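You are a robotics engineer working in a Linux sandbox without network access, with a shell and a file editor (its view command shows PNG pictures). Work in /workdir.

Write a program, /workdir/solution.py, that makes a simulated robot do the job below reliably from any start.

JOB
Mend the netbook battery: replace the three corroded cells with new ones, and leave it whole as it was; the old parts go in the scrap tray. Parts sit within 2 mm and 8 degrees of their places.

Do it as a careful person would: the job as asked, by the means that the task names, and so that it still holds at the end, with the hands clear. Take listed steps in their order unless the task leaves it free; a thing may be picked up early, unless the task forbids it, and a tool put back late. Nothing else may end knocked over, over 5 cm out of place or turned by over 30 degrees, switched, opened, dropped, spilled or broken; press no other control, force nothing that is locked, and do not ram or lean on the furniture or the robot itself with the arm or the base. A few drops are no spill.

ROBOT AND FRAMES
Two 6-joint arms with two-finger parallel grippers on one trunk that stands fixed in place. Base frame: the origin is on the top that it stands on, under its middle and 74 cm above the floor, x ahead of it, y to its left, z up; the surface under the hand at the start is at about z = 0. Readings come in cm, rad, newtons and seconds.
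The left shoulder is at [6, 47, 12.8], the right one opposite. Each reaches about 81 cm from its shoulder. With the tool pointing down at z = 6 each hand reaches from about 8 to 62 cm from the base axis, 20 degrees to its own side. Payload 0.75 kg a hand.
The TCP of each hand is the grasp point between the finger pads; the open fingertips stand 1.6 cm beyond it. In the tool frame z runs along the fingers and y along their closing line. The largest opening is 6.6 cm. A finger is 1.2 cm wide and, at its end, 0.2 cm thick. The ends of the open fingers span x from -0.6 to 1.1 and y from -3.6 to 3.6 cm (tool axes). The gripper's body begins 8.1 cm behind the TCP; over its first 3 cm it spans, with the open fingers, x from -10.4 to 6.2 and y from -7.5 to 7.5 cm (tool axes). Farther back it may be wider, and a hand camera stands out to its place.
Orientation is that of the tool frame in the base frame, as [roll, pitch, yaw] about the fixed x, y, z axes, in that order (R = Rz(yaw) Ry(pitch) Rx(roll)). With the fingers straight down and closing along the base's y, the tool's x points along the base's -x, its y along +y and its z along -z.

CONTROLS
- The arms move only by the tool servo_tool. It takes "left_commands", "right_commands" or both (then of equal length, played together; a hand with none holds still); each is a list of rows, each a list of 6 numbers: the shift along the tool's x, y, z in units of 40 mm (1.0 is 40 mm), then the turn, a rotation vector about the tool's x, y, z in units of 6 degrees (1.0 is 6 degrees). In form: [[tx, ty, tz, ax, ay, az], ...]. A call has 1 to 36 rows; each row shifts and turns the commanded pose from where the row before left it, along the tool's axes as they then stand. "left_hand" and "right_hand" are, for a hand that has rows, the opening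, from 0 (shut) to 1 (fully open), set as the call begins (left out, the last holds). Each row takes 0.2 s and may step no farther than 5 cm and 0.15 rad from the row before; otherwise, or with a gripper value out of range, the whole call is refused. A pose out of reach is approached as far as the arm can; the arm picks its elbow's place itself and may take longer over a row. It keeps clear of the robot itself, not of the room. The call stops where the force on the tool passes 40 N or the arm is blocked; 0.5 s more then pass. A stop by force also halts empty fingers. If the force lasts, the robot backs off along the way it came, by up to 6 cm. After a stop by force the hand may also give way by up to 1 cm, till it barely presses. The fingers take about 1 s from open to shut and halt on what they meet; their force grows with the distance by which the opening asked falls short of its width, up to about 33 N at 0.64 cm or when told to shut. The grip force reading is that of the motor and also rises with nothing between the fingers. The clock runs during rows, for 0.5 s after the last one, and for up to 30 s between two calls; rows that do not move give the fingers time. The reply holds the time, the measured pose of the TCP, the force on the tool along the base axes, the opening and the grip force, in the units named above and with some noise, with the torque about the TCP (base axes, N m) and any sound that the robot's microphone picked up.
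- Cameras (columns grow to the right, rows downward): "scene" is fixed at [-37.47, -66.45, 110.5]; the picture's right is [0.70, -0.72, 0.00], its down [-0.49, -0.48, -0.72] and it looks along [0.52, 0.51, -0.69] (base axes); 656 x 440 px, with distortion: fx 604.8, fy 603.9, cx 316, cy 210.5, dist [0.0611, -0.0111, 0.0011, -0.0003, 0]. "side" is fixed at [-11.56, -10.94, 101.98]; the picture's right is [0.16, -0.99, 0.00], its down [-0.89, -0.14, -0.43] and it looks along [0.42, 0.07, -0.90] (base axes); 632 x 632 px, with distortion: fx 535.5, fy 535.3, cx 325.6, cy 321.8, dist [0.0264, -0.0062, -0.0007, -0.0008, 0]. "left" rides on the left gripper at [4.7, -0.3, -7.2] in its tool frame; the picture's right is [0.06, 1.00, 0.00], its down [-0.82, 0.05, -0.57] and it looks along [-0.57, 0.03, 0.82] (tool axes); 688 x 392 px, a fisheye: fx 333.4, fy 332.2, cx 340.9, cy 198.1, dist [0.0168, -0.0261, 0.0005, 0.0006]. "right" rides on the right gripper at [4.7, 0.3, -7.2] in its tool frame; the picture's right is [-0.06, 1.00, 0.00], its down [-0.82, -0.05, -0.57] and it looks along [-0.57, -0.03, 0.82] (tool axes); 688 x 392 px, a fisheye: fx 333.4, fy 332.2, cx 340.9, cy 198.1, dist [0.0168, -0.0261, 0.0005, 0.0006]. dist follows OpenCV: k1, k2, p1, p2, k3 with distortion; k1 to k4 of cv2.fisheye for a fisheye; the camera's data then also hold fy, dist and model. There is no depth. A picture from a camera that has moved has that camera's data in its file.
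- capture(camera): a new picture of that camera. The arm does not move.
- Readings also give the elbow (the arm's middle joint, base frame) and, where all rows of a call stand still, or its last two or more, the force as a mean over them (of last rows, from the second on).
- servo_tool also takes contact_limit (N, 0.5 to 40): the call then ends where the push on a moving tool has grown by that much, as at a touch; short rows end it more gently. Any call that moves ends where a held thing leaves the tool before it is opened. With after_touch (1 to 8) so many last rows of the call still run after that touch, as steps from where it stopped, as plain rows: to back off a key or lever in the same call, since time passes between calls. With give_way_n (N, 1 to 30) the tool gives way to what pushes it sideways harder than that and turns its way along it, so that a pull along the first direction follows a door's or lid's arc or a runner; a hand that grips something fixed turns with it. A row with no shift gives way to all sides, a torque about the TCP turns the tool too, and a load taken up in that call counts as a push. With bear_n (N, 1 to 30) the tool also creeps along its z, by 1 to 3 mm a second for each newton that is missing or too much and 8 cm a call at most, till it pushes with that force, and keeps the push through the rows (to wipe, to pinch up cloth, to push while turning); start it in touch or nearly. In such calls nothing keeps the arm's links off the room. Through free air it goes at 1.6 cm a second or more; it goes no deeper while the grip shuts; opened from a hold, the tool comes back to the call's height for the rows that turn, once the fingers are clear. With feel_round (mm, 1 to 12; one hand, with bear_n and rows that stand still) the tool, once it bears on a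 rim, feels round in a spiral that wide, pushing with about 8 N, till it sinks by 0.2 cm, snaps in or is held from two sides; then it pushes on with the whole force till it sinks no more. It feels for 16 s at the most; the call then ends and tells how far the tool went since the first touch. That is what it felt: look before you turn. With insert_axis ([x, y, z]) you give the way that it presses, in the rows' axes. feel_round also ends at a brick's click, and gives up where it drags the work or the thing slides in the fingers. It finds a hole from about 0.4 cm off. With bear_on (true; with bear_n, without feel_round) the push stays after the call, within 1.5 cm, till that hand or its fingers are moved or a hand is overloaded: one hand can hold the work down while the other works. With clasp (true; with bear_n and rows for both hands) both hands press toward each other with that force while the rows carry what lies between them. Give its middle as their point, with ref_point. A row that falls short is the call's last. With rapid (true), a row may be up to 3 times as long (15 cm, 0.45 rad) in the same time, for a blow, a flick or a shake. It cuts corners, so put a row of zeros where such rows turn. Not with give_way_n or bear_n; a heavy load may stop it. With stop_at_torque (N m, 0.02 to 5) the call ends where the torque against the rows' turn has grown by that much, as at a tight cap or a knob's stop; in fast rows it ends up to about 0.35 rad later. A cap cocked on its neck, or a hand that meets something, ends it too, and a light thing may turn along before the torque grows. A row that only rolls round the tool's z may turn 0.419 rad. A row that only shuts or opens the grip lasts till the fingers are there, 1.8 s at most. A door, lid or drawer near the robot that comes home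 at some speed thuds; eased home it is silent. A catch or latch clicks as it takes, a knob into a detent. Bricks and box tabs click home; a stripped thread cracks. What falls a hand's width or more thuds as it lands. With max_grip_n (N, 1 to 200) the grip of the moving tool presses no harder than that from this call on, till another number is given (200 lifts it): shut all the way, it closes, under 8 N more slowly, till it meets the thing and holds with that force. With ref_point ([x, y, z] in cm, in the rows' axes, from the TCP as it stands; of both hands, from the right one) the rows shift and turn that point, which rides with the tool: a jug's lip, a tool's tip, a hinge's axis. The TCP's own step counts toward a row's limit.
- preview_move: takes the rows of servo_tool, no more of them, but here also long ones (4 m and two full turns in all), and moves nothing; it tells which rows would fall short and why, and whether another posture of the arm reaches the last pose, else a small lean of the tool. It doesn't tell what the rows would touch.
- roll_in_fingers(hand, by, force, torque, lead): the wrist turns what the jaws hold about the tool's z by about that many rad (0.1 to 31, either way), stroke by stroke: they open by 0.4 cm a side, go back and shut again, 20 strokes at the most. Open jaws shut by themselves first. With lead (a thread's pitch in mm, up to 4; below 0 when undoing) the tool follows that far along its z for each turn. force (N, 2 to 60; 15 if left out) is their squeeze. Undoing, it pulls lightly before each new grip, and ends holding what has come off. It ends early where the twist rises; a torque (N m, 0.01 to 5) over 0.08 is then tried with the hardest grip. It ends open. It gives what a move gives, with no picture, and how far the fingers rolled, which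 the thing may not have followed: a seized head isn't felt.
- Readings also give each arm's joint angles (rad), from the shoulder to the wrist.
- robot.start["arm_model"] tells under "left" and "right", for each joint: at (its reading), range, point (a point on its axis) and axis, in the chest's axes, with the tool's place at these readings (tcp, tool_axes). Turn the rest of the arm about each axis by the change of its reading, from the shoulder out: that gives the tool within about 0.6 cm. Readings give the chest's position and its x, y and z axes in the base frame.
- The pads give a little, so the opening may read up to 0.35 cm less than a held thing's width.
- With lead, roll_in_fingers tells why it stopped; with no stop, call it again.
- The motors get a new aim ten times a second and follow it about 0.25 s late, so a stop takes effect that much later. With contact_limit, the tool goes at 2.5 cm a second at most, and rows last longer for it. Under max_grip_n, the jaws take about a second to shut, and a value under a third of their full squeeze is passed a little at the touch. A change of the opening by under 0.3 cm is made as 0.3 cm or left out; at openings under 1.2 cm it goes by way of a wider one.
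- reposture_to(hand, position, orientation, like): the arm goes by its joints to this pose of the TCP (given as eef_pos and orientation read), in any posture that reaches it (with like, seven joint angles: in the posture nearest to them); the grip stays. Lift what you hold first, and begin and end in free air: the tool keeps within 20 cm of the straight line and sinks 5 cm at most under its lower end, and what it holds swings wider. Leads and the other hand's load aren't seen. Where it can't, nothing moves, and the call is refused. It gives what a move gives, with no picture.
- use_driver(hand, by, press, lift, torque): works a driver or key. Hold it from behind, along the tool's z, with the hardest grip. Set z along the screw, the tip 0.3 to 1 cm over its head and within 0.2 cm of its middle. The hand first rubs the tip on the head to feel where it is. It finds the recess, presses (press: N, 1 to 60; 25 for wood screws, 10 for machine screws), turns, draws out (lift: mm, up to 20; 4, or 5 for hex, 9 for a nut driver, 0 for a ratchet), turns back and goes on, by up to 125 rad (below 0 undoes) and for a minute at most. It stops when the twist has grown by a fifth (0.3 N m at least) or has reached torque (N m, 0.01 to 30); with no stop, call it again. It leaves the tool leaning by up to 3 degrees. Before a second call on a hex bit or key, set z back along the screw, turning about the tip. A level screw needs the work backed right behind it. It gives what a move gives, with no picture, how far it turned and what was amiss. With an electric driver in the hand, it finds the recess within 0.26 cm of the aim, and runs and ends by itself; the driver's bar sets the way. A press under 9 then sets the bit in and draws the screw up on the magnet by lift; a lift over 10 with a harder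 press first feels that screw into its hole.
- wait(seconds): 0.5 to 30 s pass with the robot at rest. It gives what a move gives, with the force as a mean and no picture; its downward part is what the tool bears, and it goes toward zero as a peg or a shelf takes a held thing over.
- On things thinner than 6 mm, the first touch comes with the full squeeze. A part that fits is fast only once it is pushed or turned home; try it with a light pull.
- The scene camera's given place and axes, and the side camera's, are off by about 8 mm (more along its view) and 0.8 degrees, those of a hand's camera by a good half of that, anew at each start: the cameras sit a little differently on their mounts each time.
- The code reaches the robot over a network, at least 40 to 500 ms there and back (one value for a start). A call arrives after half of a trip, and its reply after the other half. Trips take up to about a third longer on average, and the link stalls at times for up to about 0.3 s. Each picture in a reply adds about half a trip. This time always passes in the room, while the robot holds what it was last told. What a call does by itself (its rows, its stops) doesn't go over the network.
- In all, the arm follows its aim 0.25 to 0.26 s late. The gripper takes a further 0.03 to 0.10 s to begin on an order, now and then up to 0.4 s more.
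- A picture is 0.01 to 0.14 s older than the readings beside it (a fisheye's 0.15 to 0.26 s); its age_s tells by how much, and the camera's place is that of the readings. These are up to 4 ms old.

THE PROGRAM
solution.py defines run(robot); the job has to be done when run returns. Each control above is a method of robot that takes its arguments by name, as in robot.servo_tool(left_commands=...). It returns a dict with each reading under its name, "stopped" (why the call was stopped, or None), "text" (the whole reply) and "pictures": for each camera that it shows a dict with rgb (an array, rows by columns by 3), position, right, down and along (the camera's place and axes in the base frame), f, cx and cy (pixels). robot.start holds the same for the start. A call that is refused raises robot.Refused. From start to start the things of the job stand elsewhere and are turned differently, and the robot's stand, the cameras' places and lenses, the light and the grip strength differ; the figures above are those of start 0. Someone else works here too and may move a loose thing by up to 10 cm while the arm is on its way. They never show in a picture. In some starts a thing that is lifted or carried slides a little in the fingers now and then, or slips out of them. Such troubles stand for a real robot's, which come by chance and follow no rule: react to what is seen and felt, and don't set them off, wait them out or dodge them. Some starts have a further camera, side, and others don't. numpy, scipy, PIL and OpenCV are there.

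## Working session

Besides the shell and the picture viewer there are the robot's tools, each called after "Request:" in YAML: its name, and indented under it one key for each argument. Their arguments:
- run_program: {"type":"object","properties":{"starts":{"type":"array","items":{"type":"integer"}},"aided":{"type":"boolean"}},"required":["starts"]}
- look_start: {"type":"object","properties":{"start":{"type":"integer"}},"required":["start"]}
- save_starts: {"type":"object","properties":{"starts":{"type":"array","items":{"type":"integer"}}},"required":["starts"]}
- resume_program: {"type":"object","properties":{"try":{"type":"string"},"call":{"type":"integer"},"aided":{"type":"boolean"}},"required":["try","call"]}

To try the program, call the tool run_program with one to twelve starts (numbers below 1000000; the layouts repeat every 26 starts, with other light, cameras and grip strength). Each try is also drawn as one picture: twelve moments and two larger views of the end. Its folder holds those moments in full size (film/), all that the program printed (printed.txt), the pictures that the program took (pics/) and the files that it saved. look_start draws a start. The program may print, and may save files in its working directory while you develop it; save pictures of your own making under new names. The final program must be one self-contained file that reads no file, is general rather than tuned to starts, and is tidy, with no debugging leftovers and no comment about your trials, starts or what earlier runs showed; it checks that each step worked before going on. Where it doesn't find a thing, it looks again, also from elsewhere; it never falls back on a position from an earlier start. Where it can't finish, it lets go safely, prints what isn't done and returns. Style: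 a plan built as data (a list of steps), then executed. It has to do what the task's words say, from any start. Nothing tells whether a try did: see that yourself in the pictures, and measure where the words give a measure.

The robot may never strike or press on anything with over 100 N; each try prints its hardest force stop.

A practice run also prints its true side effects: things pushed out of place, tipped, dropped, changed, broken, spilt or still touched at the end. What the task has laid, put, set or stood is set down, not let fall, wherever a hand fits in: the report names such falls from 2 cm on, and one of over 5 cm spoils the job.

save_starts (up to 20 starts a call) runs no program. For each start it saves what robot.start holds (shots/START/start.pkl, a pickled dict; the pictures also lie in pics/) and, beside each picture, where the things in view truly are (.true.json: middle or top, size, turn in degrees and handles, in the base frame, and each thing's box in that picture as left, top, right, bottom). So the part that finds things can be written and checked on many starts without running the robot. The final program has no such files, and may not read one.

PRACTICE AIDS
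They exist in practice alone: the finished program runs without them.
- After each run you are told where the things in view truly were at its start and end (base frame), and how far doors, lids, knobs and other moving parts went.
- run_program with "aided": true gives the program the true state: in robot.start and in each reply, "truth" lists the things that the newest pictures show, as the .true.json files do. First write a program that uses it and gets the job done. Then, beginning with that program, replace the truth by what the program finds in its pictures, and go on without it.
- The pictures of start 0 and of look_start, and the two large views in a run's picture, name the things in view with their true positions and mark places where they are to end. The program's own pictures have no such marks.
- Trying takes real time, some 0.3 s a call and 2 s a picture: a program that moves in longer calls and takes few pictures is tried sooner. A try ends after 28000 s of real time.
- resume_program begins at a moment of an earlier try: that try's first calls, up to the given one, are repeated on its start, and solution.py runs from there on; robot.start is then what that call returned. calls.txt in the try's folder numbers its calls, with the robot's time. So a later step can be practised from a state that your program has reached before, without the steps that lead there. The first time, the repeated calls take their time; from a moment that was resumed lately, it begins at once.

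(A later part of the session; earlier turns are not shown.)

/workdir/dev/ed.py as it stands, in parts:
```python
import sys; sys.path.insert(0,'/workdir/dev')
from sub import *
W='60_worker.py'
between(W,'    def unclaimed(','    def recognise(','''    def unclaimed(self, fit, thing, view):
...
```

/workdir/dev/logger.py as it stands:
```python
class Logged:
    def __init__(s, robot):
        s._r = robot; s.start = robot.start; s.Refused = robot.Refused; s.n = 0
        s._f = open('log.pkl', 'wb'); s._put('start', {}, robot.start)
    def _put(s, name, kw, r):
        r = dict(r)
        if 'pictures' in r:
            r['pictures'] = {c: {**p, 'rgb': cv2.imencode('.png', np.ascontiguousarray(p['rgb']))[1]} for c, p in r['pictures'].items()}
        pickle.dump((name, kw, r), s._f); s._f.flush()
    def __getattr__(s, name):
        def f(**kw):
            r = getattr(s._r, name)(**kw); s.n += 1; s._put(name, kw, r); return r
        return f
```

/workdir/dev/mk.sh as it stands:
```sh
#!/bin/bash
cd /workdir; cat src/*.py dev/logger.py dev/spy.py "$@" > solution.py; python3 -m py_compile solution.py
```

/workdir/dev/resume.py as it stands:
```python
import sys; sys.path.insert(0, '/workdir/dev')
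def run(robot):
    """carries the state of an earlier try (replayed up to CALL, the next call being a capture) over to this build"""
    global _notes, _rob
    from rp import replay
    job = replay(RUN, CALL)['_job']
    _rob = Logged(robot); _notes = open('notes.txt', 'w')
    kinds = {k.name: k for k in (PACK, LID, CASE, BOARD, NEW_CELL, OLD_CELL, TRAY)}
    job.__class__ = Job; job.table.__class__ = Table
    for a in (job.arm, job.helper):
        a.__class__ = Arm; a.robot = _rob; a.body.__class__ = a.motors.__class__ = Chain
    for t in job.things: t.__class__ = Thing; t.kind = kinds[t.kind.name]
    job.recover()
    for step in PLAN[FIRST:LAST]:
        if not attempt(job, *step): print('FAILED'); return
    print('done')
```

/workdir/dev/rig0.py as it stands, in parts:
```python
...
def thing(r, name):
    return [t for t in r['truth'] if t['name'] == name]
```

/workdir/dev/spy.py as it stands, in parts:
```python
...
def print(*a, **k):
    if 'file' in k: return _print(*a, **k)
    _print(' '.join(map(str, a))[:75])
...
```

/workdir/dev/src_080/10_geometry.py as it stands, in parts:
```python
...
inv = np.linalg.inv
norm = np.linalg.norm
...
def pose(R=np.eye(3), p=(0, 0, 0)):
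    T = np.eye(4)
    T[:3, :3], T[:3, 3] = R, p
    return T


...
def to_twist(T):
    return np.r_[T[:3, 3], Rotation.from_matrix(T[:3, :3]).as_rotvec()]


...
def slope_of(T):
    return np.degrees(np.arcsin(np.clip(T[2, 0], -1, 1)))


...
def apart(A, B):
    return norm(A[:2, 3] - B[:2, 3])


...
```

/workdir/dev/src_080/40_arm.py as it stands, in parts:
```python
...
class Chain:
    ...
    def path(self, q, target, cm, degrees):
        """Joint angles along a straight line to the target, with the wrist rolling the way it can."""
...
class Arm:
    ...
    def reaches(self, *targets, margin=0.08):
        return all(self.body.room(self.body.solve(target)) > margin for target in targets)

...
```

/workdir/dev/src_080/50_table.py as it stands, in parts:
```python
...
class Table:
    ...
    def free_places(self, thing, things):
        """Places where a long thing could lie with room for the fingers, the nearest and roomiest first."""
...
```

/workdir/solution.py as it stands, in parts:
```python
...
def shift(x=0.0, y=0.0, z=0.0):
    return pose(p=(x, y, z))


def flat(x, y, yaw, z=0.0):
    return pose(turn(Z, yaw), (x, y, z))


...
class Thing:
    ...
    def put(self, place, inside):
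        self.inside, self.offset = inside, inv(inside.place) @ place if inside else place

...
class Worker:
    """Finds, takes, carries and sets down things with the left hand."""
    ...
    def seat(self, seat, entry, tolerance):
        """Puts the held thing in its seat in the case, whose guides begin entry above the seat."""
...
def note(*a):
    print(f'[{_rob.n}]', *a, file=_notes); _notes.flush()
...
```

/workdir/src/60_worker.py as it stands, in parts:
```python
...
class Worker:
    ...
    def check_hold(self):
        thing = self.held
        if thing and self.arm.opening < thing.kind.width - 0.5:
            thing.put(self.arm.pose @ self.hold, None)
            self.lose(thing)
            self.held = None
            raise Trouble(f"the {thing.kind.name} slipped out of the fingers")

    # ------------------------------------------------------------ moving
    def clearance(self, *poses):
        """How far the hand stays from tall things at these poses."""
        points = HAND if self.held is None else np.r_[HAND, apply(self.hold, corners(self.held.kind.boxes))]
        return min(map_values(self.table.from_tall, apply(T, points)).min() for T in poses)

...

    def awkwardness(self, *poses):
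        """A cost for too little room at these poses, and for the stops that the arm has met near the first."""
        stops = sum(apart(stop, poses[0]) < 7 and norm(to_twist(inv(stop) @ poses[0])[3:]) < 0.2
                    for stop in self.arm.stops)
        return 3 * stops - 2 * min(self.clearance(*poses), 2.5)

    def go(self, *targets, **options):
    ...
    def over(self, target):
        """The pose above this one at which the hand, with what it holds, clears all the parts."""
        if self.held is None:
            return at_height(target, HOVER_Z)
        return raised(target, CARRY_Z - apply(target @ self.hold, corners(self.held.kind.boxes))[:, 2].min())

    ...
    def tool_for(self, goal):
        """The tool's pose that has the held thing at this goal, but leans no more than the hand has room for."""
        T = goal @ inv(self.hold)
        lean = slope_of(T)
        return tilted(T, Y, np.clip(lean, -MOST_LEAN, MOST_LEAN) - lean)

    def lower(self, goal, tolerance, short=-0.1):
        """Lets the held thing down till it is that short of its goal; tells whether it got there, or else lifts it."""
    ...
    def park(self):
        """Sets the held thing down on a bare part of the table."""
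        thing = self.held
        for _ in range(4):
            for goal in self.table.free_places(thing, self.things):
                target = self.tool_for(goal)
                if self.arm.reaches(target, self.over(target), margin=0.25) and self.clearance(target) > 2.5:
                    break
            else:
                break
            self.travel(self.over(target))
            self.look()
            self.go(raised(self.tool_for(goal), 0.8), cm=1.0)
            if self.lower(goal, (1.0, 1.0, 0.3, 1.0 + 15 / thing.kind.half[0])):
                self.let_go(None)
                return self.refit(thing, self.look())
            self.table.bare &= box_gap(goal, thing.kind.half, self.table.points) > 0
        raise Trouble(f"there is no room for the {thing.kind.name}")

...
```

```bash
cd /workdir; sed -n 175,178p runs/081_start362/calls.txt; dev/mk.sh; (echo; echo "RUN, CALL, FIRST, LAST = '081_start362', 177, 7, 10"; cat dev/resume.py; cat <<'E'
_seat0 = Worker.seat
def _biased(s, seat, entry, tol):
    return _seat0(s, shift({6.9: -0.2, 0.0: 0.2, -6.9: 0.2}[round(seat[0, 3], 1) + 0.0]) @ seat, entry, tol)
Worker.seat = _biased
E
) >> solution.py
```

```text
175 254.1 s servo_tool
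176 254.2 s capture
177 256.6 s servo_tool
178 256.7 s capture
```

Request:
resume_program:
  try: "081_start362"
  call: 177

```text
start 362: the program ran to its end; ended at 498 s after 163 calls; force stops 0; side effects: pack cell1 is still touched; picture: runs/082_start362/film.png
truly, at the start (base frame, cm): green cell middle [38.3, 26.4, 0.9], turned -163.0 degrees; green cell middle [15.1, 23.7, 0.9], turned -20.0 degrees; green cell middle [39.9, 15.3, 0.9], turned 143.0 degrees; battery lid middle [30.6, 18.0, 2.2], turned -90.0 degrees; scrap tray top [34.4, -10.7, 0.4], turned -67.0 degrees; scrap tray middle [34.4, -10.7, 1.2], turned -67.0 degrees; cell rest middle [32.6, 41.5, 0.7], turned -90.0 degrees; battery case middle [30.6, 18.0, 1.4], turned -90.0 degrees; battery leaflet middle [58.1, 30.8, 13.3], turned -81.0 degrees
truly, at the end (base frame, cm): protection board middle [14.5, 10.7, 0.5], turned -110.0 degrees; green cell middle [31.1, 17.1, 1.1], turned -90.0 degrees; green cell middle [5.4, 20.5, 5.5], turned -89.0 degrees; green cell middle [31.2, 10.2, 1.1], turned -90.0 degrees; battery lid middle [23.5, 17.5, 1.3], turned -90.0 degrees; corroded cell middle [34.9, -10.7, 1.3], turned -67.0 degrees; corroded cell middle [31.4, -12.1, 1.3], turned -69.0 degrees; corroded cell middle [37.6, -9.5, 1.3], turned -67.0 degrees; scrap tray top [34.5, -10.7, 0.4], turned -68.0 degrees; battery case middle [31.2, 17.1, 1.4], turned -90.0 degrees; scrap tray middle [34.5, -10.7, 1.2], turned -68.0 degrees; cell rest middle [32.6, 41.5, 0.7], turned -90.0 degrees
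log ends
lay new cell 3 in, red end to plus: the new cell has swung round in the fin
lay new cell 3 in, red end to plus: there is no room for the new cell
lay new cell 3 in, red end to plus: the arm was stopped on its way
lay new cell 3 in, red end to plus: the arm was stopped on its way
lay new cell 3 in, red end to plus: the arm was stopped on its way
lay new cell 3 in, red end to plus: the arm was stopped on its way
FAILED
```

```bash
cd /workdir; grep -E "STEP|lower|TROUBLE|STOP|RECOVER|seated|lineup|sink" runs/082_start362/notes.txt | cut -c1-220
```

```text
[0] RECOVER
[0] STEP lay new cell 1 in, red end to plus t 257
[27]    lineup [ 0.01  0.08 -0.32  0.96  1.12  0.18]
[28]    sink dz 0.07 [-0.04  0.1   0.22  0.79  0.93  0.21] [ 0.5 -0.9  4.3]
[30]   lower True (30.44 11.38 1.27 y-88.6 p0.0) [0.11 0.06 0.31 0.68]
[34]   seated [ 0.07  0.01 -0.16  2.85] sh 1.00 iv 1.00 n 104 sd [0.02 0.01 0.09]
[34] STEP lay new cell 2 in, red end to plus t 318
[56]    lineup [-0.08  0.07 -0.43  0.06  0.3   0.14]
[57]    sink dz 0.16 [-0.08  0.02  0.14 -0.23 -0.11 -0.11] [-5.1  5.5  4.7]
[60]   lower False (30.25 18.08 1.23 y-88.6 p0.0) [ 0.6   0.33  1.14 22.44]
[70]    lineup [-0.08  0.07 -0.54 -0.35  0.34 -0.17]
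[71]    sink dz -0.01 [ 0.02 -0.04  0.29 -1.19 -0.32 -0.06] [-1.   1.6  3.1]
[73]   lower True (30.51 17.84 1.26 y-88.7 p0.0) [0.03 0.02 0.09 1.72]
[77]   seated [ 0.09  0.06 -0.22  1.86] sh 1.00 iv 1.00 n 104 sd [0.02 0.01 0.09]
[77] STEP lay new cell 3 in, red end to plus t 384
[104]    lineup [-0.1   0.06 -0.3   0.17  0.34 -0.05]
[105]    sink dz 0.31 [-0.04 -0.03 -0.01 -0.29  0.01 -0.09] [-1.7  2.   6.5]
[108]   lower False (30.32 24.43 1.27 y-88.6 p0.0) [ 0.46  0.33  1.08 22.67]
[115]    lineup [-0.08  0.12 -0.44 -0.21  0.45  0.05]
[116]    sink dz 0.31 [-0.1   0.15 -0.02 -0.62  0.2   0.12] [-3.5  3.3  7.2]
[119]   lower False (30.53 24.29 1.21 y-88.6 p0.0) [ 0.22  0.1   1.08 24.81]
[119] TROUBLE the new cell has swung round in the fingers ['fit_cell:1767', '_biased:2010', 'seat:1464']
[119] RECOVER
[126]   lower False (21.00 36.00 0.90 y-88.9 p0.0) [0.02 0.02 0.31 6.86]
[132]   lower False (16.00 35.00 0.90 y-89.5 p0.0) [0.02 0.04 0.29 6.48]
[138]   lower False (6.00 30.00 0.90 y-89.8 p0.0) [0.03 0.02 0.35 7.2 ]
[144]   lower False (1.00 30.00 0.90 y-89.8 p0.0) [0.16 0.04 0.36 6.95]
[144] TROUBLE there is no room for the new cell ['recover:1843', 'free_hands:1839', 'park:1457']
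[144] RECOVER
[151]   lower False (-4.00 30.00 0.90 y-89.7 p0.0) [0.08 0.02 0.34 7.29]
[152]    STOP left None ["left hand out of reach, approached as far as the arm can: row 6 (row 6: the arm would meet the robot's body; short by 0.4 cm and 0.0 rad)"]
[153] TROUBLE the arm was stopped on its way ['recover:1843', 'free_hands:1839', 'park:1450', 'travel:1181', 'go:1150']
[153] RECOVER
[154]    STOP left None ["left hand out of reach, approached as far as the arm can: row 2 (row 2: the arm would meet the robot's body; short by 0.7 cm and 0.017 rad)"]
[155] TROUBLE the arm was stopped on its way ['recover:1843', 'free_hands:1839', 'park:1450', 'travel:1181', 'go:1150']
[155] RECOVER
[158]    STOP left None ["left hand out of reach, approached as far as the arm can: row 1 (row 1: the arm would meet the robot's body; short by 1.0 cm and 0.017 rad)"]
[159] TROUBLE the arm was stopped on its way ['recover:1843', 'free_hands:1839', 'park:1452', 'go:1150']
[159] RECOVER
[162]    STOP left None ["left hand out of reach, approached as far as the arm can: row 1 (row 1: the arm would meet the robot's body; short by 0.8 cm and 0.017 rad)"]
[163] TROUBLE the arm was stopped on its way ['recover:1843', 'free_hands:1839', 'park:1452', 'go:1150']
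```

View /workdir/runs/082_start362/film.png

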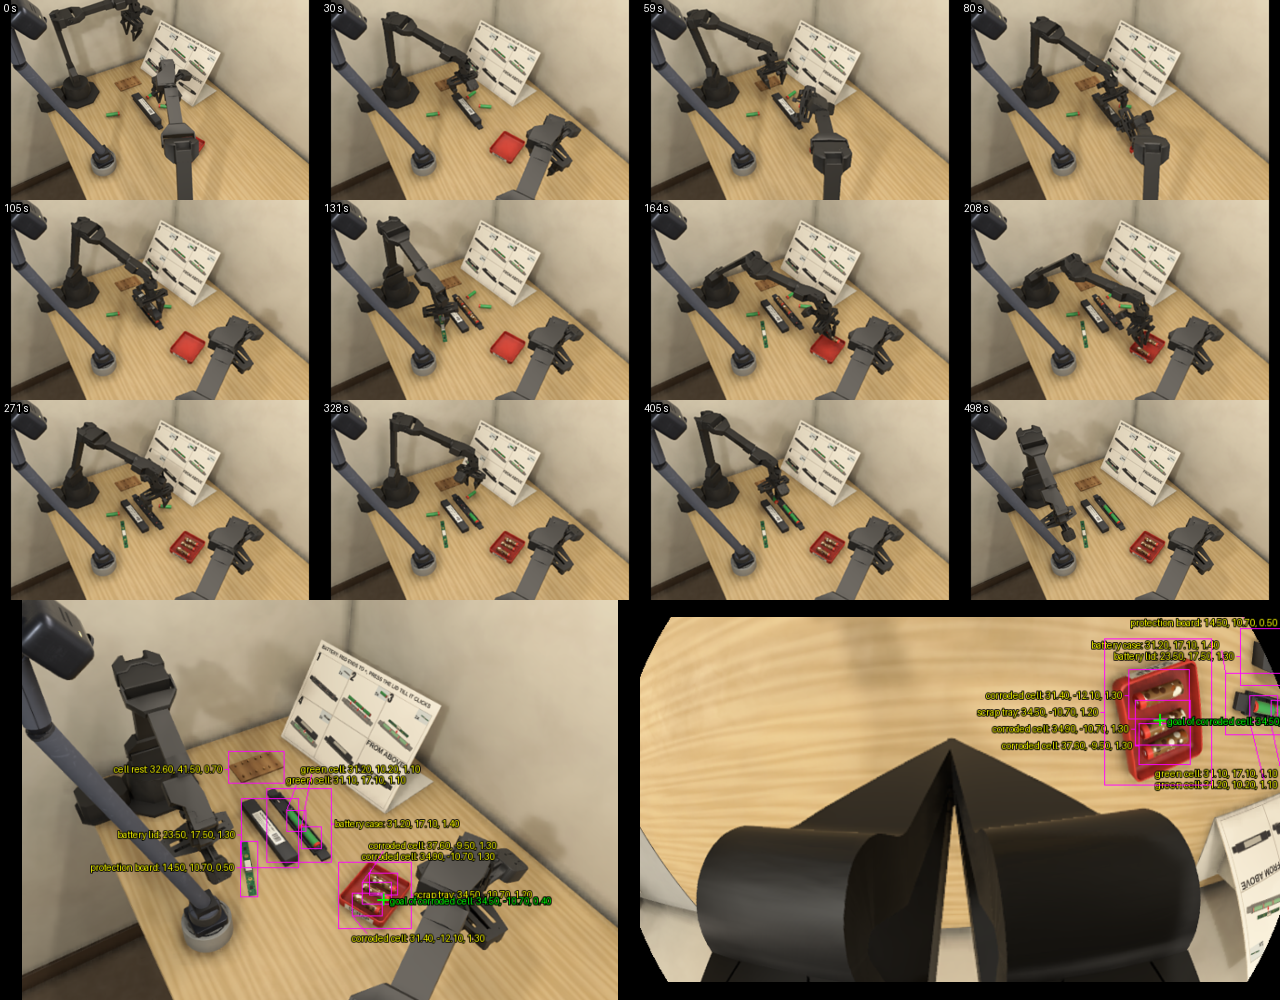

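```bash
cd /workdir; python3 - <<'E'
import glob,re,numpy as np
P=[]
for d in sorted(glob.glob('runs/07[0-6]_*')+glob.glob('runs/080_*')+glob.glob('runs/06*')+glob.glob('runs/05*')):
    try: L=open(d+'/notes.txt').read().splitlines()
    except: continue
    for l in L:
        m=re.search(r'lower (True|False) \(([-\d.]+) ([-\d.]+) ([-\d.]+) y([-\d.]+).*\[(.*)\]',l)
        if m and float(m[2])%1==0 and float(m[3])%1==0:
            P.append((float(m[2]),float(m[3]),float(m[4]),m[1]=='True',d[5:],m[6]))
print(len(P)); 
for p in sorted(P)[:8]: print(p)
print([p for p in P if not p[3]])
E
python3 - <<'E'
import sys
sys.path.insert(0,'/workdir/dev'); from sub import *
sub('60_worker.py','''    def awkwardness(self, *poses):
        """A cost for too little room at these poses, and for the stops that the arm has met near the first."""
        stops = sum(apart(stop, poses[0]) < 7 and norm(to_twist(inv(stop) @ poses[0])[3:]) < 0.2
                    for stop in self.arm.stops)
        return 3 * stops - 2 * min(self.clearance(*poses), 2.5)
''','''    def stops_near(self, T):
        """How often the arm has been stopped at about this pose."""
        return sum(apart(stop, T) < 7 and norm(to_twist(inv(stop) @ T)[3:]) < 0.2 for stop in self.arm.stops)

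    def awkwardness(self, *poses):
        """A cost for too little room at these poses, and for stops near the first."""
        return 3 * self.stops_near(poses[0]) - 2 * min(self.clearance(*poses), 2.5)
''')
sub('60_worker.py','''        thing = self.held
        for _ in range(4):
            for goal in self.table.free_places(thing, self.things):
                target = self.tool_for(goal)
                if self.arm.reaches(target, self.over(target), margin=0.25) and self.clearance(target) > 2.5:
                    break
''','''        thing, half = self.held, self.held.kind.half[0]
        for _ in range(4):
            for goal in self.table.free_places(thing, self.things):
                target = self.tool_for(goal)
                if (self.arm.reaches(target, self.over(target), margin=0.25) and self.clearance(target) > 2.5
                        and not self.stops_near(target)):
                    break
''')
sub('60_worker.py','''            if self.lower(goal, (1.0, 1.0, 0.3, 1.0 + 15 / thing.kind.half[0])):
''','''            slope = abs(slope_of(self.tool_for(goal) @ self.hold))  # of a thing that has swung too far to be held level
            if self.lower(goal, (1.0, 1.0, 0.3 + half * np.radians(slope), 1.0 + 15 / half + slope)):
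''')
E
awk 'length>120' src/*.py
```

```text
276
(1.0, 13.0, 0.0, True, '055_start235', '0.05 0.11 0.06 0.22')
(2.0, 13.0, 0.0, True, '073_start287', '0.08 0.19 0.11 0.17')
(2.0, 13.0, 0.0, True, '076_start313', '0.17 0.07 0.1  0.05')
(2.0, 19.0, 0.0, True, '075_start200023', '0.1  0.09 0.18 1.12')
(7.0, 15.0, 0.0, True, '053_start235', '0.22 0.12 0.07 0.67')
(7.0, 15.0, 0.0, True, '055_start235', '0.23 0.06 0.03 0.76')
(7.0, 15.0, 0.0, True, '056_start235', ' 0.05  0.02 -0.    0.78')
(7.0, 17.0, 0.0, True, '076_start313', '0.2  0.03 0.02 0.94')
[(26.0, 28.0, 0.0, False, '056_start231', '0.   0.15 0.33 0.5 '), (21.0, 26.0, 0.0, False, '075_start200023', '0.89 0.05 0.84 5.46')]
```

```bash
cd /workdir; dev/mk.sh; (echo; echo "RUN, CALL, FIRST, LAST = '081_start362', 177, 7, 10"; cat dev/resume.py; cat <<'E'
_seat0 = Worker.seat
_n = {}
def _biased(s, seat, entry, tol):
    k = round(seat[0, 3], 1) + 0.0; _n[k] = _n.get(k, 0) + 1
    return _seat0(s, shift({6.9: -0.5, 0.0: 0.45, -6.9: 0.45}[k] * (_n[k] == 1)) @ seat, entry, tol)
Worker.seat = _biased
E
) >> solution.py
```

```text
(no output)
```

Request:
resume_program:
  try: "081_start362"
  call: 177

```text
start 362: the program ran to its end; ended at 586 s after 220 calls; force stops 0; side effects: none; picture: runs/083_start362/film.png
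truly, at the start (base frame, cm): green cell middle [38.3, 26.4, 0.9], turned -163.0 degrees; green cell middle [15.1, 23.7, 0.9], turned -20.0 degrees; green cell middle [39.9, 15.3, 0.9], turned 143.0 degrees; battery lid middle [30.6, 18.0, 2.2], turned -90.0 degrees; scrap tray top [34.4, -10.7, 0.4], turned -67.0 degrees; scrap tray middle [34.4, -10.7, 1.2], turned -67.0 degrees; cell rest middle [32.6, 41.5, 0.7], turned -90.0 degrees; battery case middle [30.6, 18.0, 1.4], turned -90.0 degrees; battery leaflet middle [58.1, 30.8, 13.3], turned -81.0 degrees
truly, at the end (base frame, cm): protection board middle [14.5, 10.7, 0.5], turned -110.0 degrees; green cell middle [30.8, 24.4, 1.2], turned -89.0 degrees; green cell middle [30.9, 17.6, 1.2], turned -89.0 degrees; green cell middle [31.1, 10.7, 1.2], turned -88.0 degrees; battery lid middle [23.5, 17.5, 1.3], turned -90.0 degrees; corroded cell middle [34.9, -10.7, 1.3], turned -67.0 degrees; corroded cell middle [31.4, -12.1, 1.3], turned -69.0 degrees; corroded cell middle [37.6, -9.5, 1.3], turned -67.0 degrees; scrap tray top [34.5, -10.7, 0.4], turned -68.0 degrees; battery case middle [31.0, 17.5, 1.4], turned -89.0 degrees; cell rest middle [32.6, 41.5, 0.7], turned -90.0 degrees; battery leaflet middle [58.1, 30.8, 13.3], turned -81.0 degrees; scrap tray middle [34.5, -10.7, 1.2], turned -68.0 degrees
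log ends
lay new cell 2 in, red end to plus: the new cell has swung round in the fin
lay new cell 3 in, red end to plus: the new cell has swung round in the fin
done
```

```bash
cd /workdir; grep -E "STEP|lower|TROUBLE|STOP|RECOVER|seated" runs/083_start362/notes.txt | cut -c1-160
```

```text
[0] RECOVER
[0] STEP lay new cell 1 in, red end to plus t 257
[29]   lower False (30.44 11.67 1.25 y-88.6 p0.0) [ 0.06  0.03  0.65 11.69]
[45]   lower False (30.40 12.08 1.25 y-88.0 p0.0) [ 0.39  0.08  0.98 19.39]
[61]   lower True (30.48 11.94 1.21 y-87.9 p0.0) [0.03 0.11 0.32 0.73]
[65]   seated [ 0.06  0.02 -0.14  2.4 ] sh 1.00 iv 1.00 n 104 sd [0.02 0.01 0.09]
[65] STEP lay new cell 2 in, red end to plus t 358
[93]   lower False (30.33 18.32 1.26 y-87.6 p0.0) [ 0.5   0.34  1.16 23.14]
[103]   lower False (30.58 18.19 1.21 y-88.2 p0.0) [ 0.2   0.02  1.2  25.95]
[103] TROUBLE the new cell has swung round in the fingers ['fit_cell:1771', '_biased:2016', 'seat:1468']
[103] RECOVER
[109]   lower True (17.00 32.00 0.90 y-88.7 p0.0) [0.07 0.08 0.27 6.38]
[112] STEP lay new cell 2 in, red end to plus t 426
[141]   lower True (30.63 18.43 1.26 y-88.2 p0.0) [0.29 0.01 0.26 0.4 ]
[145]   seated [ 0.06  0.03 -0.19  2.02] sh 1.00 iv 1.00 n 104 sd [0.02 0.01 0.09]
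[145] STEP lay new cell 3 in, red end to plus t 479
[177]   lower False (30.23 24.50 1.23 y-87.5 p0.0) [ 0.21  0.13  1.24 27.75]
[177] TROUBLE the new cell has swung round in the fingers ['fit_cell:1771', '_biased:2016', 'seat:1468']
[177] RECOVER
[183]   lower True (21.00 36.00 0.90 y-88.0 p0.0) [0.05 0.04 0.4  8.19]
[186] STEP lay new cell 3 in, red end to plus t 537
[216]   lower True (30.30 24.86 1.27 y-87.9 p0.0) [0.05 0.03 0.23 0.11]
[220]   seated [ 0.07  0.03 -0.16  1.8 ] sh 1.00 iv 1.00 n 104 sd [0.02 0.01 0.09]
```

```bash
cd /workdir; for s in 353 355 356 360; do n=$(grep "STEP put the board back" runs/080_start$s/notes.txt | head -1 | sed -E 's/^\[([0-9]+)\].*/\1/'); echo $s $n $(sed -n "$((n+1)),$((n+2))p" runs/080_start$s/calls.txt | awk '{print $1,$4}'); done
cat > dev/bias.py <<'E'
_seat0 = Worker.seat
_n = {}
def _biased(s, seat, entry, tol):
    k = s.held.kind.name; _n[k] = _n.get(k, 0) + 1
    return _seat0(s, (flat(*BIAS[k]) if _n[k] == 1 else np.eye(4)) @ seat, entry, tol)
Worker.seat = _biased
E
cat > dev/b.sh <<'E'
#!/bin/bash
cd /workdir; dev/mk.sh; (echo; echo "RUN, CALL, FIRST, LAST = '$1', $2, 10, 15"; echo "BIAS = {'board': ($3), 'lid': ($4)}"; cat dev/resume.py dev/bias.py) >> solution.py
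E
chmod +x dev/b.sh
```

```text
353 274 275 servo_tool 276 capture
355 270 271 servo_tool 272 capture
356 263 264 servo_tool 265 capture
360 282 283 servo_tool 284 capture
```

```bash
cd /workdir; dev/b.sh 080_start353 275 "0.35,0,0" "0,0.35,0"
```

```text
(no output)
```

Request:
resume_program:
  try: "080_start353"
  call: 275

```text
start 353: the program ran to its end; ended at 783 s after 225 calls; force stops 0; side effects: none; picture: runs/084_start353/film.png
truly, at the start (base frame, cm): green cell middle [18.5, 8.5, 0.9], turned -12.0 degrees; green cell middle [26.7, 33.0, 0.9], turned -10.0 degrees; green cell middle [18.5, 32.3, 0.9], turned -161.0 degrees; battery lid middle [30.6, 18.0, 2.2], turned -90.0 degrees; scrap tray top [19.2, -1.9, 0.4], turned -84.0 degrees; cell rest middle [31.6, 41.3, 0.7], turned -112.0 degrees; battery case middle [30.6, 18.0, 1.4], turned -90.0 degrees; battery leaflet middle [56.2, 27.8, 13.3], turned -95.0 degrees
truly, at the end (base frame, cm): green cell middle [31.2, 10.4, 1.2], turned -90.0 degrees; green cell middle [31.3, 17.2, 1.2], turned -90.0 degrees; green cell middle [31.2, 24.2, 1.2], turned -90.0 degrees; battery lid middle [31.3, 17.3, 2.2], turned -90.0 degrees; corroded cell middle [19.1, -1.9, 1.3], turned 95.0 degrees; corroded cell middle [22.8, -1.6, 1.3], turned 95.0 degrees; corroded cell middle [16.4, -2.1, 1.3], turned 95.0 degrees; scrap tray top [19.1, -1.8, 0.4], turned -84.0 degrees; cell rest middle [31.6, 41.3, 0.7], turned -112.0 degrees; battery case middle [31.3, 17.3, 1.4], turned -90.0 degrees; battery leaflet middle [56.2, 27.8, 13.3], turned -95.0 degrees; scrap tray middle [19.1, -1.8, 1.2], turned -84.0 degrees
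log ends
put the board back: the board does not go into its seat
put the lid on: the lid does not go into its seat
done
```

```bash
cd /workdir; grep -E "STEP|lower|TROUBLE|STOP|RECOVER|seated|heard" runs/084_start353/notes.txt | cut -c1-140; dev/b.sh 080_start353 275 "0,0.35,0" "0.35,0,0"
```

```text
[0] RECOVER
[0] STEP put the board back t 464
[27]   lower False (30.96 16.45 2.14 y-90.7 p0.0) [0.14 0.16 0.63 0.56]
[38]   lower False (30.97 16.42 2.15 y-90.8 p0.0) [0.18 0.15 0.62 0.51]
[51]   lower False (30.98 16.41 2.14 y-90.8 p0.0) [0.04 0.15 0.62 0.54]
[51] TROUBLE the board does not go into its seat ['put_board_back:1793', '_biased:2017', 'seat:1493']
[51] RECOVER
[57]   lower True (24.00 19.00 0.00 y-90.8 p0.0) [0.06 0.23 0.05 0.35]
[60] STEP put the board back t 557
[89]   lower False (31.02 16.74 2.15 y-90.8 p0.0) [0.17 0.19 0.57 0.01]
[108]   lower True (31.07 16.67 2.16 y-90.8 p0.0) [0.03 0.08 0.02 1.01]
[112]   seated [0.   0.04 0.01 0.23] sh 0.79 iv 0.86 n 151 sd [0.01 0.01 0.04]
[112] STEP put the lid on t 627
[143]   lower False (31.50 16.66 0.91 y-90.8 p0.0) [0.17 0.14 0.96 0.16]
[157]   lower False (31.54 16.64 0.91 y-90.8 p0.0) [0.13 0.18 0.94 0.18]
[172]   lower False (31.53 16.57 0.91 y-90.8 p0.0) [0.18 0.13 0.96 0.15]
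[172] TROUBLE the lid does not go into its seat ['put_lid_on:1803', '_biased:2017', 'seat:1493']
[172] RECOVER
[178]   lower True (38.00 5.00 0.00 y-91.1 p0.0) [0.13 0.09 0.03 0.79]
[181] STEP put the lid on t 721
[206]   lower True (31.22 16.56 0.90 y-90.8 p0.0) [0.11 0.11 0.15 0.75]
[208] STEP press the lid till it clicks t 758
[218]    push l -4.0 tip [31.23 16.52  3.42] [ 3.2 -2.8 24.1] heard: snap True
[219] STEP look the work over t 773
[224] STEP take the hands away t 779
```

Request:
resume_program:
  try: "080_start353"
  call: 275

```text
start 353: the program ran to its end; ended at 651 s after 129 calls; force stops 0; side effects: none; picture: runs/085_start353/film.png
truly, at the start (base frame, cm): green cell middle [18.5, 8.5, 0.9], turned -12.0 degrees; green cell middle [26.7, 33.0, 0.9], turned -10.0 degrees; green cell middle [18.5, 32.3, 0.9], turned -161.0 degrees; battery lid middle [30.6, 18.0, 2.2], turned -90.0 degrees; scrap tray top [19.2, -1.9, 0.4], turned -84.0 degrees; cell rest middle [31.6, 41.3, 0.7], turned -112.0 degrees; battery case middle [30.6, 18.0, 1.4], turned -90.0 degrees; battery leaflet middle [56.2, 27.8, 13.3], turned -95.0 degrees
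truly, at the end (base frame, cm): protection board middle [31.1, 17.2, 2.6], turned -90.0 degrees; green cell middle [31.1, 10.3, 1.2], turned -89.0 degrees; green cell middle [31.1, 17.2, 1.2], turned -89.0 degrees; green cell middle [31.0, 24.1, 1.2], turned -89.0 degrees; battery lid middle [31.1, 17.2, 2.2], turned -89.0 degrees; corroded cell middle [19.1, -1.9, 1.3], turned 95.0 degrees; corroded cell middle [22.8, -1.6, 1.3], turned 95.0 degrees; corroded cell middle [16.4, -2.1, 1.3], turned 95.0 degrees; scrap tray top [19.1, -1.8, 0.4], turned -84.0 degrees; cell rest middle [31.6, 41.3, 0.7], turned -112.0 degrees; battery case middle [31.1, 17.2, 1.4], turned -89.0 degrees; battery leaflet middle [56.2, 27.8, 13.3], turned -95.0 degrees; scrap tray middle [19.1, -1.8, 1.2], turned -84.0 degrees
log ends
put the board back: the board does not go into its seat
done
```

```bash
cd /workdir; grep -E "STEP|lower|TROUBLE|STOP|RECOVER|seated|heard" runs/085_start353/notes.txt | cut -c1-140; dev/b.sh 080_start353 275 "0,0,3.5" "0,0,2"
```

```text
[0] RECOVER
[0] STEP put the board back t 464
[24]   lower False (31.31 16.78 2.16 y-90.8 p0.0) [0.17 0.22 0.61 0.37]
[36]   lower False (31.35 16.77 2.16 y-90.8 p0.0) [0.15 0.13 0.6  0.44]
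[50]   lower False (31.33 16.76 2.16 y-90.8 p0.0) [0.11 0.19 0.64 0.4 ]
[50] TROUBLE the board does not go into its seat ['put_board_back:1793', '_biased:2017', 'seat:1493']
[50] RECOVER
[56]   lower True (24.00 19.00 0.00 y-90.9 p0.0) [0.03 0.04 0.02 0.32]
[59] STEP put the board back t 556
[81]   lower True (30.99 16.75 2.15 y-90.8 p0.0) [0.   0.01 0.02 1.21]
[85]   seated [0.03 0.01 0.01 0.35] sh 0.79 iv 0.86 n 151 sd [0.01 0.01 0.04]
[85] STEP put the lid on t 590
[110]   lower True (31.02 16.39 0.92 y-90.8 p0.0) [0.01 0.12 0.32 1.8 ]
[112] STEP press the lid till it clicks t 626
[122]    push l -4.0 tip [31.16 16.55  3.4 ] [ 2.4 -3.9 20.5] heard: snap True
[123] STEP look the work over t 641
[128] STEP take the hands away t 647
```

Request:
resume_program:
  try: "080_start353"
  call: 275

```text
start 353: the program ran to its end; ended at 785 s after 219 calls; force stops 0; side effects: none; picture: runs/086_start353/film.png
truly, at the start (base frame, cm): green cell middle [18.5, 8.5, 0.9], turned -12.0 degrees; green cell middle [26.7, 33.0, 0.9], turned -10.0 degrees; green cell middle [18.5, 32.3, 0.9], turned -161.0 degrees; battery lid middle [30.6, 18.0, 2.2], turned -90.0 degrees; scrap tray top [19.2, -1.9, 0.4], turned -84.0 degrees; cell rest middle [31.6, 41.3, 0.7], turned -112.0 degrees; battery case middle [30.6, 18.0, 1.4], turned -90.0 degrees; battery leaflet middle [56.2, 27.8, 13.3], turned -95.0 degrees
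truly, at the end (base frame, cm): protection board middle [31.0, 17.6, 2.6], turned -89.0 degrees; green cell middle [31.0, 10.6, 1.2], turned -90.0 degrees; green cell middle [31.1, 17.5, 1.2], turned -90.0 degrees; green cell middle [30.9, 24.4, 1.2], turned -90.0 degrees; battery lid middle [31.0, 17.5, 2.2], turned -90.0 degrees; corroded cell middle [19.1, -1.9, 1.3], turned 95.0 degrees; corroded cell middle [22.8, -1.6, 1.3], turned 95.0 degrees; corroded cell middle [16.4, -2.1, 1.3], turned 95.0 degrees; scrap tray top [19.1, -1.8, 0.4], turned -84.0 degrees; cell rest middle [31.6, 41.3, 0.7], turned -112.0 degrees; battery case middle [31.0, 17.5, 1.4], turned -90.0 degrees; battery leaflet middle [56.2, 27.8, 13.3], turned -95.0 degrees; scrap tray middle [19.1, -1.8, 1.2], turned -84.0 degrees
log ends
put the board back: the board does not go into its seat
put the lid on: the lid does not go into its seat
done
```

```bash
cd /workdir; grep -E "STEP|lower|TROUBLE|STOP|RECOVER|seated|heard" runs/086_start353/notes.txt | cut -c1-140
```

```text
[0] RECOVER
[0] STEP put the board back t 464
[26]   lower False (30.97 16.78 2.15 y-87.3 p0.0) [0.1  0.17 0.55 0.94]
[41]   lower False (31.03 16.71 2.14 y-87.3 p0.0) [0.04 0.14 0.48 2.12]
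[54]   lower False (31.00 16.73 2.15 y-87.2 p0.0) [0.16 0.13 0.63 0.41]
[54] TROUBLE the board does not go into its seat ['put_board_back:1793', '_biased:2017', 'seat:1493']
[54] RECOVER
[59]   lower True (24.00 19.00 0.00 y-87.0 p0.0) [0.04 0.03 0.04 0.23]
[62] STEP put the board back t 560
[92]   lower True (30.99 16.72 2.14 y-90.6 p0.0) [0.12 0.02 0.17 1.06]
[96]   seated [0.08 0.03 0.01 0.3 ] sh 0.77 iv 0.86 n 150 sd [0.01 0.01 0.05]
[96] STEP put the lid on t 607
[127]   lower False (31.01 16.78 0.92 y-88.8 p0.0) [0.16 0.14 0.88 0.18]
[148]   lower False (31.06 16.74 0.93 y-88.8 p0.0) [0.09 0.13 0.85 0.3 ]
[162]   lower False (31.02 16.75 0.91 y-88.7 p0.0) [0.11 0.2  0.85 0.54]
[162] TROUBLE the lid does not go into its seat ['put_lid_on:1803', '_biased:2017', 'seat:1493']
[162] RECOVER
[169]   lower False (38.00 4.00 0.00 y-89.0 p0.0) [0.18 0.11 0.53 0.3 ]
[174]   lower True (11.00 16.00 0.00 y-108.8 p0.0) [0.06 0.   0.03 0.18]
[177] STEP put the lid on t 724
[200]   lower True (31.06 16.70 0.91 y-90.6 p0.0) [0.01 0.05 0.2  0.87]
[202] STEP press the lid till it clicks t 760
[212]    push l -4.0 tip [31.19 16.82  3.43] [ 4.1 -4.5 25.4] heard: snap True
[213] STEP look the work over t 775
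[218] STEP take the hands away t 781
```

```bash
cd /workdir; grep -hoE "recognise [a-z ]+ True" runs/0[4-7]*/notes.txt runs/080*/notes.txt | sort | uniq -c; grep -lE "recognise (battery|case) True" runs/*/notes.txt | head; grep -hoE "TROUBLE [a-zA-Z' ]+" runs/07[1-6]*/notes.txt runs/08[01]*/notes.txt | sort | uniq -c | sort -rn
```

```text
      9 recognise board True
     17 recognise case True
     72 recognise corroded cell True
     96 recognise lid True
     97 recognise new cell True
     15 recognise scrap tray True
runs/030_start116/notes.txt
runs/033_start142/notes.txt
runs/075_start200023/notes.txt
runs/076_start309/notes.txt
runs/079_start316/notes.txt
runs/079_start318/notes.txt
runs/079_start321/notes.txt
runs/079_start322/notes.txt
runs/079_start323/notes.txt
runs/079_start324/notes.txt
      7 TROUBLE the corroded cell slipped out of the fingers 
      5 TROUBLE the new cell slipped out of the fingers 
      5 TROUBLE the case is not to be found 
      4 TROUBLE the lid slipped out of the fingers 
      2 TROUBLE the new cell is not where it was 
      1 TROUBLE the new cell has swung round in the fingers 
      1 TROUBLE the fingers do not get down beside the lid 
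      1 TROUBLE the case cannot be measured 
      1 TROUBLE the arm was stopped on its way 
      1 TROUBLE the arm was stopped 
```

```bash
cd /workdir; ls runs/080_start353; for r in 030_start116 033_start142; do grep -B3 -E "recognise (battery|case) True" runs/$r/notes.txt | cut -c1-150 | head -8; done; grep -B2 -hE "recognise scrap tray True" runs/0[4-7]*/notes.txt | grep -E "scrap tray" | cut -c1-75 | head -40
```

```text
calls.txt
film
film.png
log.pkl
notes.txt
pics
printed.txt
solution.py
[78]   refit lid OK (17.16 19.94 0.05 y-90.3 p0.0) sh 1.00 iv 0.87 n 267 sd [0.01 0.02 0.02] d [-0.03  0.    0.05 -0.01  0.03 -0.13]
[78] STEP lift the board out t 124
[80]   refit case FAIL (30.93 18.12 -0.00 y-89.7 p0.0) sh 0.00 iv 0.89 n 0 sd [0.5  0.5  0.12] d [ 0.  0.  0. -0. -0.  0.]
[82]   recognise case True (24.93 17.53 -0.01 y-90.7 p0.0)
[103]    grip (3.87,) 3.89
[107] STEP take the lid off t 185
[109]   refit battery FAIL (30.82 17.99 0.10 y-89.5 p0.0) sh 0.56 iv 1.00 n 233 sd [0.04 0.02 0.04] d [-0.55  0.42  0.12  0.07 -0.16 -3.69]
[111]   recognise battery True (31.24 18.44 0.00 y-93.1 p0.0)
[113]   refit battery FAIL (31.24 18.44 0.00 y-93.1 p0.0) sh 0.51 iv 1.00 n 234 sd [0.04 0.02 0.04] d [-0.06  0.01  0.14  0.08 -0.17 -0.01]
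[115]   recognise battery True (31.25 18.42 0.01 y-93.1 p0.0)
[219]   recognise scrap tray False (21.10 4.48 0.04 y86.1 p0.0)
[221]   recognise scrap tray True (21.03 4.59 0.03 y86.1 p0.0)
[237]   recognise scrap tray False (21.03 4.59 0.03 y86.1 p0.0)
[239]   recognise scrap tray True (21.07 4.59 0.03 y86.2 p0.0)
[255]   recognise scrap tray False (21.07 4.59 0.03 y86.2 p0.0)
[257]   recognise scrap tray True (21.05 4.58 0.03 y86.2 p0.0)
[273]   recognise scrap tray False (21.05 4.58 0.03 y86.2 p0.0)
[275]   recognise scrap tray True (21.03 4.58 0.03 y86.2 p0.0)
[291]   recognise scrap tray False (21.03 4.58 0.03 y86.2 p0.0)
[293]   recognise scrap tray True (21.02 4.58 0.03 y86.2 p0.0)
[256]   recognise scrap tray False (30.74 -5.50 -0.04 y114.2 p0.0)
[258]   recognise scrap tray True (31.48 -7.22 0.02 y106.6 p0.0)
[169]   recognise scrap tray False (21.08 4.17 0.04 y84.0 p0.0)
[171]   recognise scrap tray True (21.08 4.23 0.06 y84.0 p0.0)
[187]   recognise scrap tray False (21.08 4.23 0.06 y84.0 p0.0)
[189]   recognise scrap tray True (21.01 4.28 0.02 y84.0 p0.0)
[205]   recognise scrap tray False (21.01 4.28 0.02 y84.0 p0.0)
[207]   recognise scrap tray True (21.09 4.22 0.02 y84.1 p0.0)
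[223]   recognise scrap tray False (21.09 4.22 0.02 y84.1 p0.0)
[225]   recognise scrap tray True (21.03 4.30 0.03 y84.1 p0.0)
[241]   recognise scrap tray False (21.03 4.30 0.03 y84.1 p0.0)
[243]   recognise scrap tray True (21.04 4.28 0.04 y84.0 p0.0)
[149]   recognise scrap tray False (40.80 -9.66 -0.05 y51.6 p0.0)
[151]   recognise scrap tray True (40.71 -9.64 0.01 y51.6 p0.0)
[122]   recognise scrap tray False (41.26 -9.20 -0.00 y83.7 p0.0)
[124]   recognise scrap tray True (41.71 -9.80 -0.00 y83.1 p0.0)
[166]   recognise scrap tray False (41.76 -9.74 -0.04 y83.2 p0.0)
[168]   recognise scrap tray True (41.66 -9.79 -0.00 y83.3 p0.0)
```

```bash
cd /workdir; cat > dev/moved.py <<'E'
_att0 = attempt
_rng = np.random.default_rng()
def attempt(job, title, action, *a):
    who = {'take the lid': 'case', 'lift the boa': 'case', 'put corroded': _rng.choice(['tray', 'case']), 'read the pol': 'case',
           'lay new cell': 'case', 'put the boar': 'board', 'put the lid ': 'lid', 'press the li': 'case', 'look the wor': 'tray'}.get(title[:12])
    if who and (who in ('board', 'lid') or _rng.random() < 0.6):
        t = getattr(job, who); ang = _rng.uniform(0, 6.28); r = _rng.uniform(3, 9)
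        t.put(shift(r * np.cos(ang), r * np.sin(ang)) @ t.place @ flat(0, 0, _rng.uniform(-20, 20)), None)
        note('  MOVED', who, '%.1f' % r)
    return _att0(job, title, action, *a)
E
dev/mk.sh; (echo; cat dev/moved.py) >> solution.py
```

```text
(no output)
```

Request:
run_program:
  starts: [352,354,357,359]

```text
start 352: the program ran to its end; ended at 605 s after 411 calls; force stops 0; side effects: none; picture: runs/087_start352/film.png
truly, at the start (base frame, cm): green cell middle [23.7, 37.1, 0.9], turned -159.0 degrees; green cell middle [46.3, 10.9, 0.9], turned 86.0 degrees; green cell middle [42.6, 24.9, 0.9], turned 42.0 degrees; battery lid middle [35.6, 18.0, 2.2], turned -90.0 degrees; scrap tray top [42.4, -9.4, 0.4], turned -76.0 degrees; scrap tray middle [42.4, -9.4, 1.2], turned -76.0 degrees; cell rest middle [37.6, 41.5, 0.7], turned -90.0 degrees; battery case middle [35.6, 18.0, 1.4], turned -90.0 degrees; battery leaflet middle [66.3, 20.8, 13.3], turned -90.0 degrees
truly, at the end (base frame, cm): green cell middle [35.4, 24.3, 1.1], turned -88.0 degrees; green cell middle [35.8, 10.6, 1.2], turned -88.0 degrees; green cell middle [35.6, 17.5, 1.2], turned -88.0 degrees; battery lid middle [35.6, 17.4, 2.2], turned -88.0 degrees; corroded cell middle [41.7, -8.9, 3.1], turned 15.0 degrees; corroded cell middle [44.3, -8.2, 1.3], turned -85.0 degrees; corroded cell middle [40.1, -9.9, 1.3], turned -74.0 degrees; scrap tray top [42.6, -9.6, 0.4], turned -75.0 degrees; cell rest middle [37.6, 41.5, 0.7], turned -90.0 degrees; battery case middle [35.6, 17.4, 1.4], turned -88.0 degrees; scrap tray middle [42.6, -9.6, 1.2], turned -75.0 degrees; battery leaflet middle [66.3, 20.8, 13.3], turned -90.0 degrees
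put corroded cell 3 in the scrap tray: the corroded cell slipped out of the
The battery is mended.

start 354: the program ran to its end; ended at 563 s after 427 calls; force stops 0; side effects: none; picture: runs/087_start354/film.png
truly, at the start (base frame, cm): green cell middle [33.4, 24.2, 0.9], turned 54.0 degrees; green cell middle [4.5, 27.1, 0.9], turned -2.0 degrees; green cell middle [40.5, 44.1, 0.9], turned -45.0 degrees; battery lid middle [25.6, 18.0, 2.2], turned -90.0 degrees; scrap tray top [28.0, -10.9, 0.4], turned -116.0 degrees; scrap tray middle [28.0, -10.9, 1.2], turned -116.0 degrees; cell rest middle [27.6, 41.5, 0.7], turned -90.0 degrees; battery case middle [25.6, 18.0, 1.4], turned -90.0 degrees; battery leaflet middle [56.5, 18.0, 13.3], turned -90.0 degrees
truly, at the end (base frame, cm): green cell middle [26.0, 10.9, 1.2], turned -90.0 degrees; green cell middle [26.0, 17.8, 1.1], turned -90.0 degrees; green cell middle [26.1, 24.7, 1.2], turned -90.0 degrees; battery lid middle [26.0, 17.8, 2.2], turned -90.0 degrees; corroded cell middle [30.7, -11.1, 1.3], turned -96.0 degrees; corroded cell middle [27.2, -10.7, 1.3], turned -116.0 degrees; corroded cell middle [24.9, -9.4, 1.3], turned -116.0 degrees; scrap tray top [28.0, -10.9, 0.4], turned -116.0 degrees; cell rest middle [27.6, 41.5, 0.7], turned -90.0 degrees; battery case middle [26.0, 17.8, 1.4], turned -90.0 degrees; scrap tray middle [28.0, -10.9, 1.2], turned -116.0 degrees; battery leaflet middle [56.5, 18.0, 13.3], turned -90.0 degrees
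The battery is mended.

start 357: the program ran to its end; ended at 408 s after 316 calls; force stops 0; side effects: none; picture: runs/087_start357/film.png
truly, at the start (base frame, cm): green cell middle [37.3, 42.1, 0.9], turned -106.0 degrees; green cell middle [11.5, 34.3, 0.9], turned -135.0 degrees; green cell middle [34.9, 22.1, 0.9], turned 14.0 degrees; battery lid middle [25.6, 28.0, 2.2], turned -90.0 degrees; scrap tray top [21.4, 2.7, 0.4], turned -59.0 degrees; battery case middle [25.6, 28.0, 1.4], turned -90.0 degrees; battery leaflet middle [52.9, 38.2, 13.3], turned -94.0 degrees; cell rest middle [27.6, 51.5, 0.7], turned -90.0 degrees; scrap tray middle [21.4, 2.7, 1.2], turned -59.0 degrees
truly, at the end (base frame, cm): protection board middle [31.4, 34.3, 0.5], turned -89.0 degrees; green cell middle [37.3, 42.1, 0.9], turned -106.0 degrees; green cell middle [11.5, 34.3, 0.9], turned -135.0 degrees; green cell middle [34.9, 22.1, 0.9], turned 14.0 degrees; battery lid middle [15.5, 23.4, 1.3], turned -109.0 degrees; corroded cell middle [21.5, 2.8, 1.3], turned 121.0 degrees; corroded cell middle [24.1, 4.3, 1.3], turned 121.0 degrees; corroded cell middle [18.7, 1.0, 1.3], turned 120.0 degrees; scrap tray top [21.4, 2.8, 0.4], turned -59.0 degrees; battery case middle [25.3, 27.8, 1.4], turned -90.0 degrees; battery leaflet middle [52.9, 38.2, 13.3], turned -94.0 degrees; cell rest middle [27.6, 51.5, 0.7], turned -90.0 degrees; scrap tray middle [21.4, 2.8, 1.2], turned -59.0 degrees
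lay new cell 1 in, red end to plus: the case is not to be found
lay new cell 1 in, red end to plus: the case is not to be found
lay new cell 1 in, red end to plus: the case is not to be found
lay new cell 1 in, red end to plus: the case is not to be found
lay new cell 1 in, red end to plus: the case is not to be found
lay new cell 1 in, red end to plus: the case is not to be found
Not done: lay new cell 1 in, red end to plus; lay new cell 2 in, red end to

start 359: the program ran to its end; ended at 515 s after 325 calls; force stops 0; side effects: none; picture: runs/087_start359/film.png
truly, at the start (base frame, cm): green cell middle [10.7, 31.2, 0.9], turned 0.0 degrees; green cell middle [12.9, 20.6, 0.9], turned -161.0 degrees; green cell middle [37.7, 26.2, 0.9], turned 78.0 degrees; battery lid middle [30.6, 18.0, 2.2], turned -90.0 degrees; scrap tray top [33.9, -11.3, 0.4], turned -96.0 degrees; cell rest middle [32.6, 41.5, 0.7], turned -90.0 degrees; scrap tray middle [33.9, -11.3, 1.2], turned -96.0 degrees; battery case middle [30.6, 18.0, 1.4], turned -90.0 degrees
truly, at the end (base frame, cm): protection board middle [37.9, 10.5, 0.5], turned -88.0 degrees; green cell middle [10.7, 31.2, 0.9], turned 0.0 degrees; green cell middle [12.9, 20.6, 0.9], turned -161.0 degrees; green cell middle [37.7, 26.2, 0.9], turned 78.0 degrees; battery lid middle [22.8, 17.5, 1.3], turned -89.0 degrees; corroded cell middle [34.1, -10.5, 1.3], turned -96.0 degrees; corroded cell middle [37.4, -12.0, 1.3], turned -96.0 degrees; corroded cell middle [30.5, -11.3, 1.3], turned -97.0 degrees; scrap tray top [34.0, -11.4, 0.4], turned -96.0 degrees; cell rest middle [32.6, 41.5, 0.7], turned -90.0 degrees; battery case middle [31.0, 17.2, 1.4], turned -87.0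 degrees; scrap tray middle [34.0, -11.4, 1.2], turned -96.0 degrees; battery leaflet middle [57.0, 14.4, 13.3], turned -92.0 degrees
lay new cell 1 in, red end to plus: the case is not to be found
lay new cell 1 in, red end to plus: the case is not to be found
lay new cell 1 in, red end to plus: the case is not to be found
lay new cell 1 in, red end to plus: the case is not to be found
lay new cell 1 in, red end to plus: the case is not to be found
lay new cell 1 in, red end to plus: the case is not to be found
Not done: lay new cell 1 in, red end to plus; lay new cell 2 in, red end to
```

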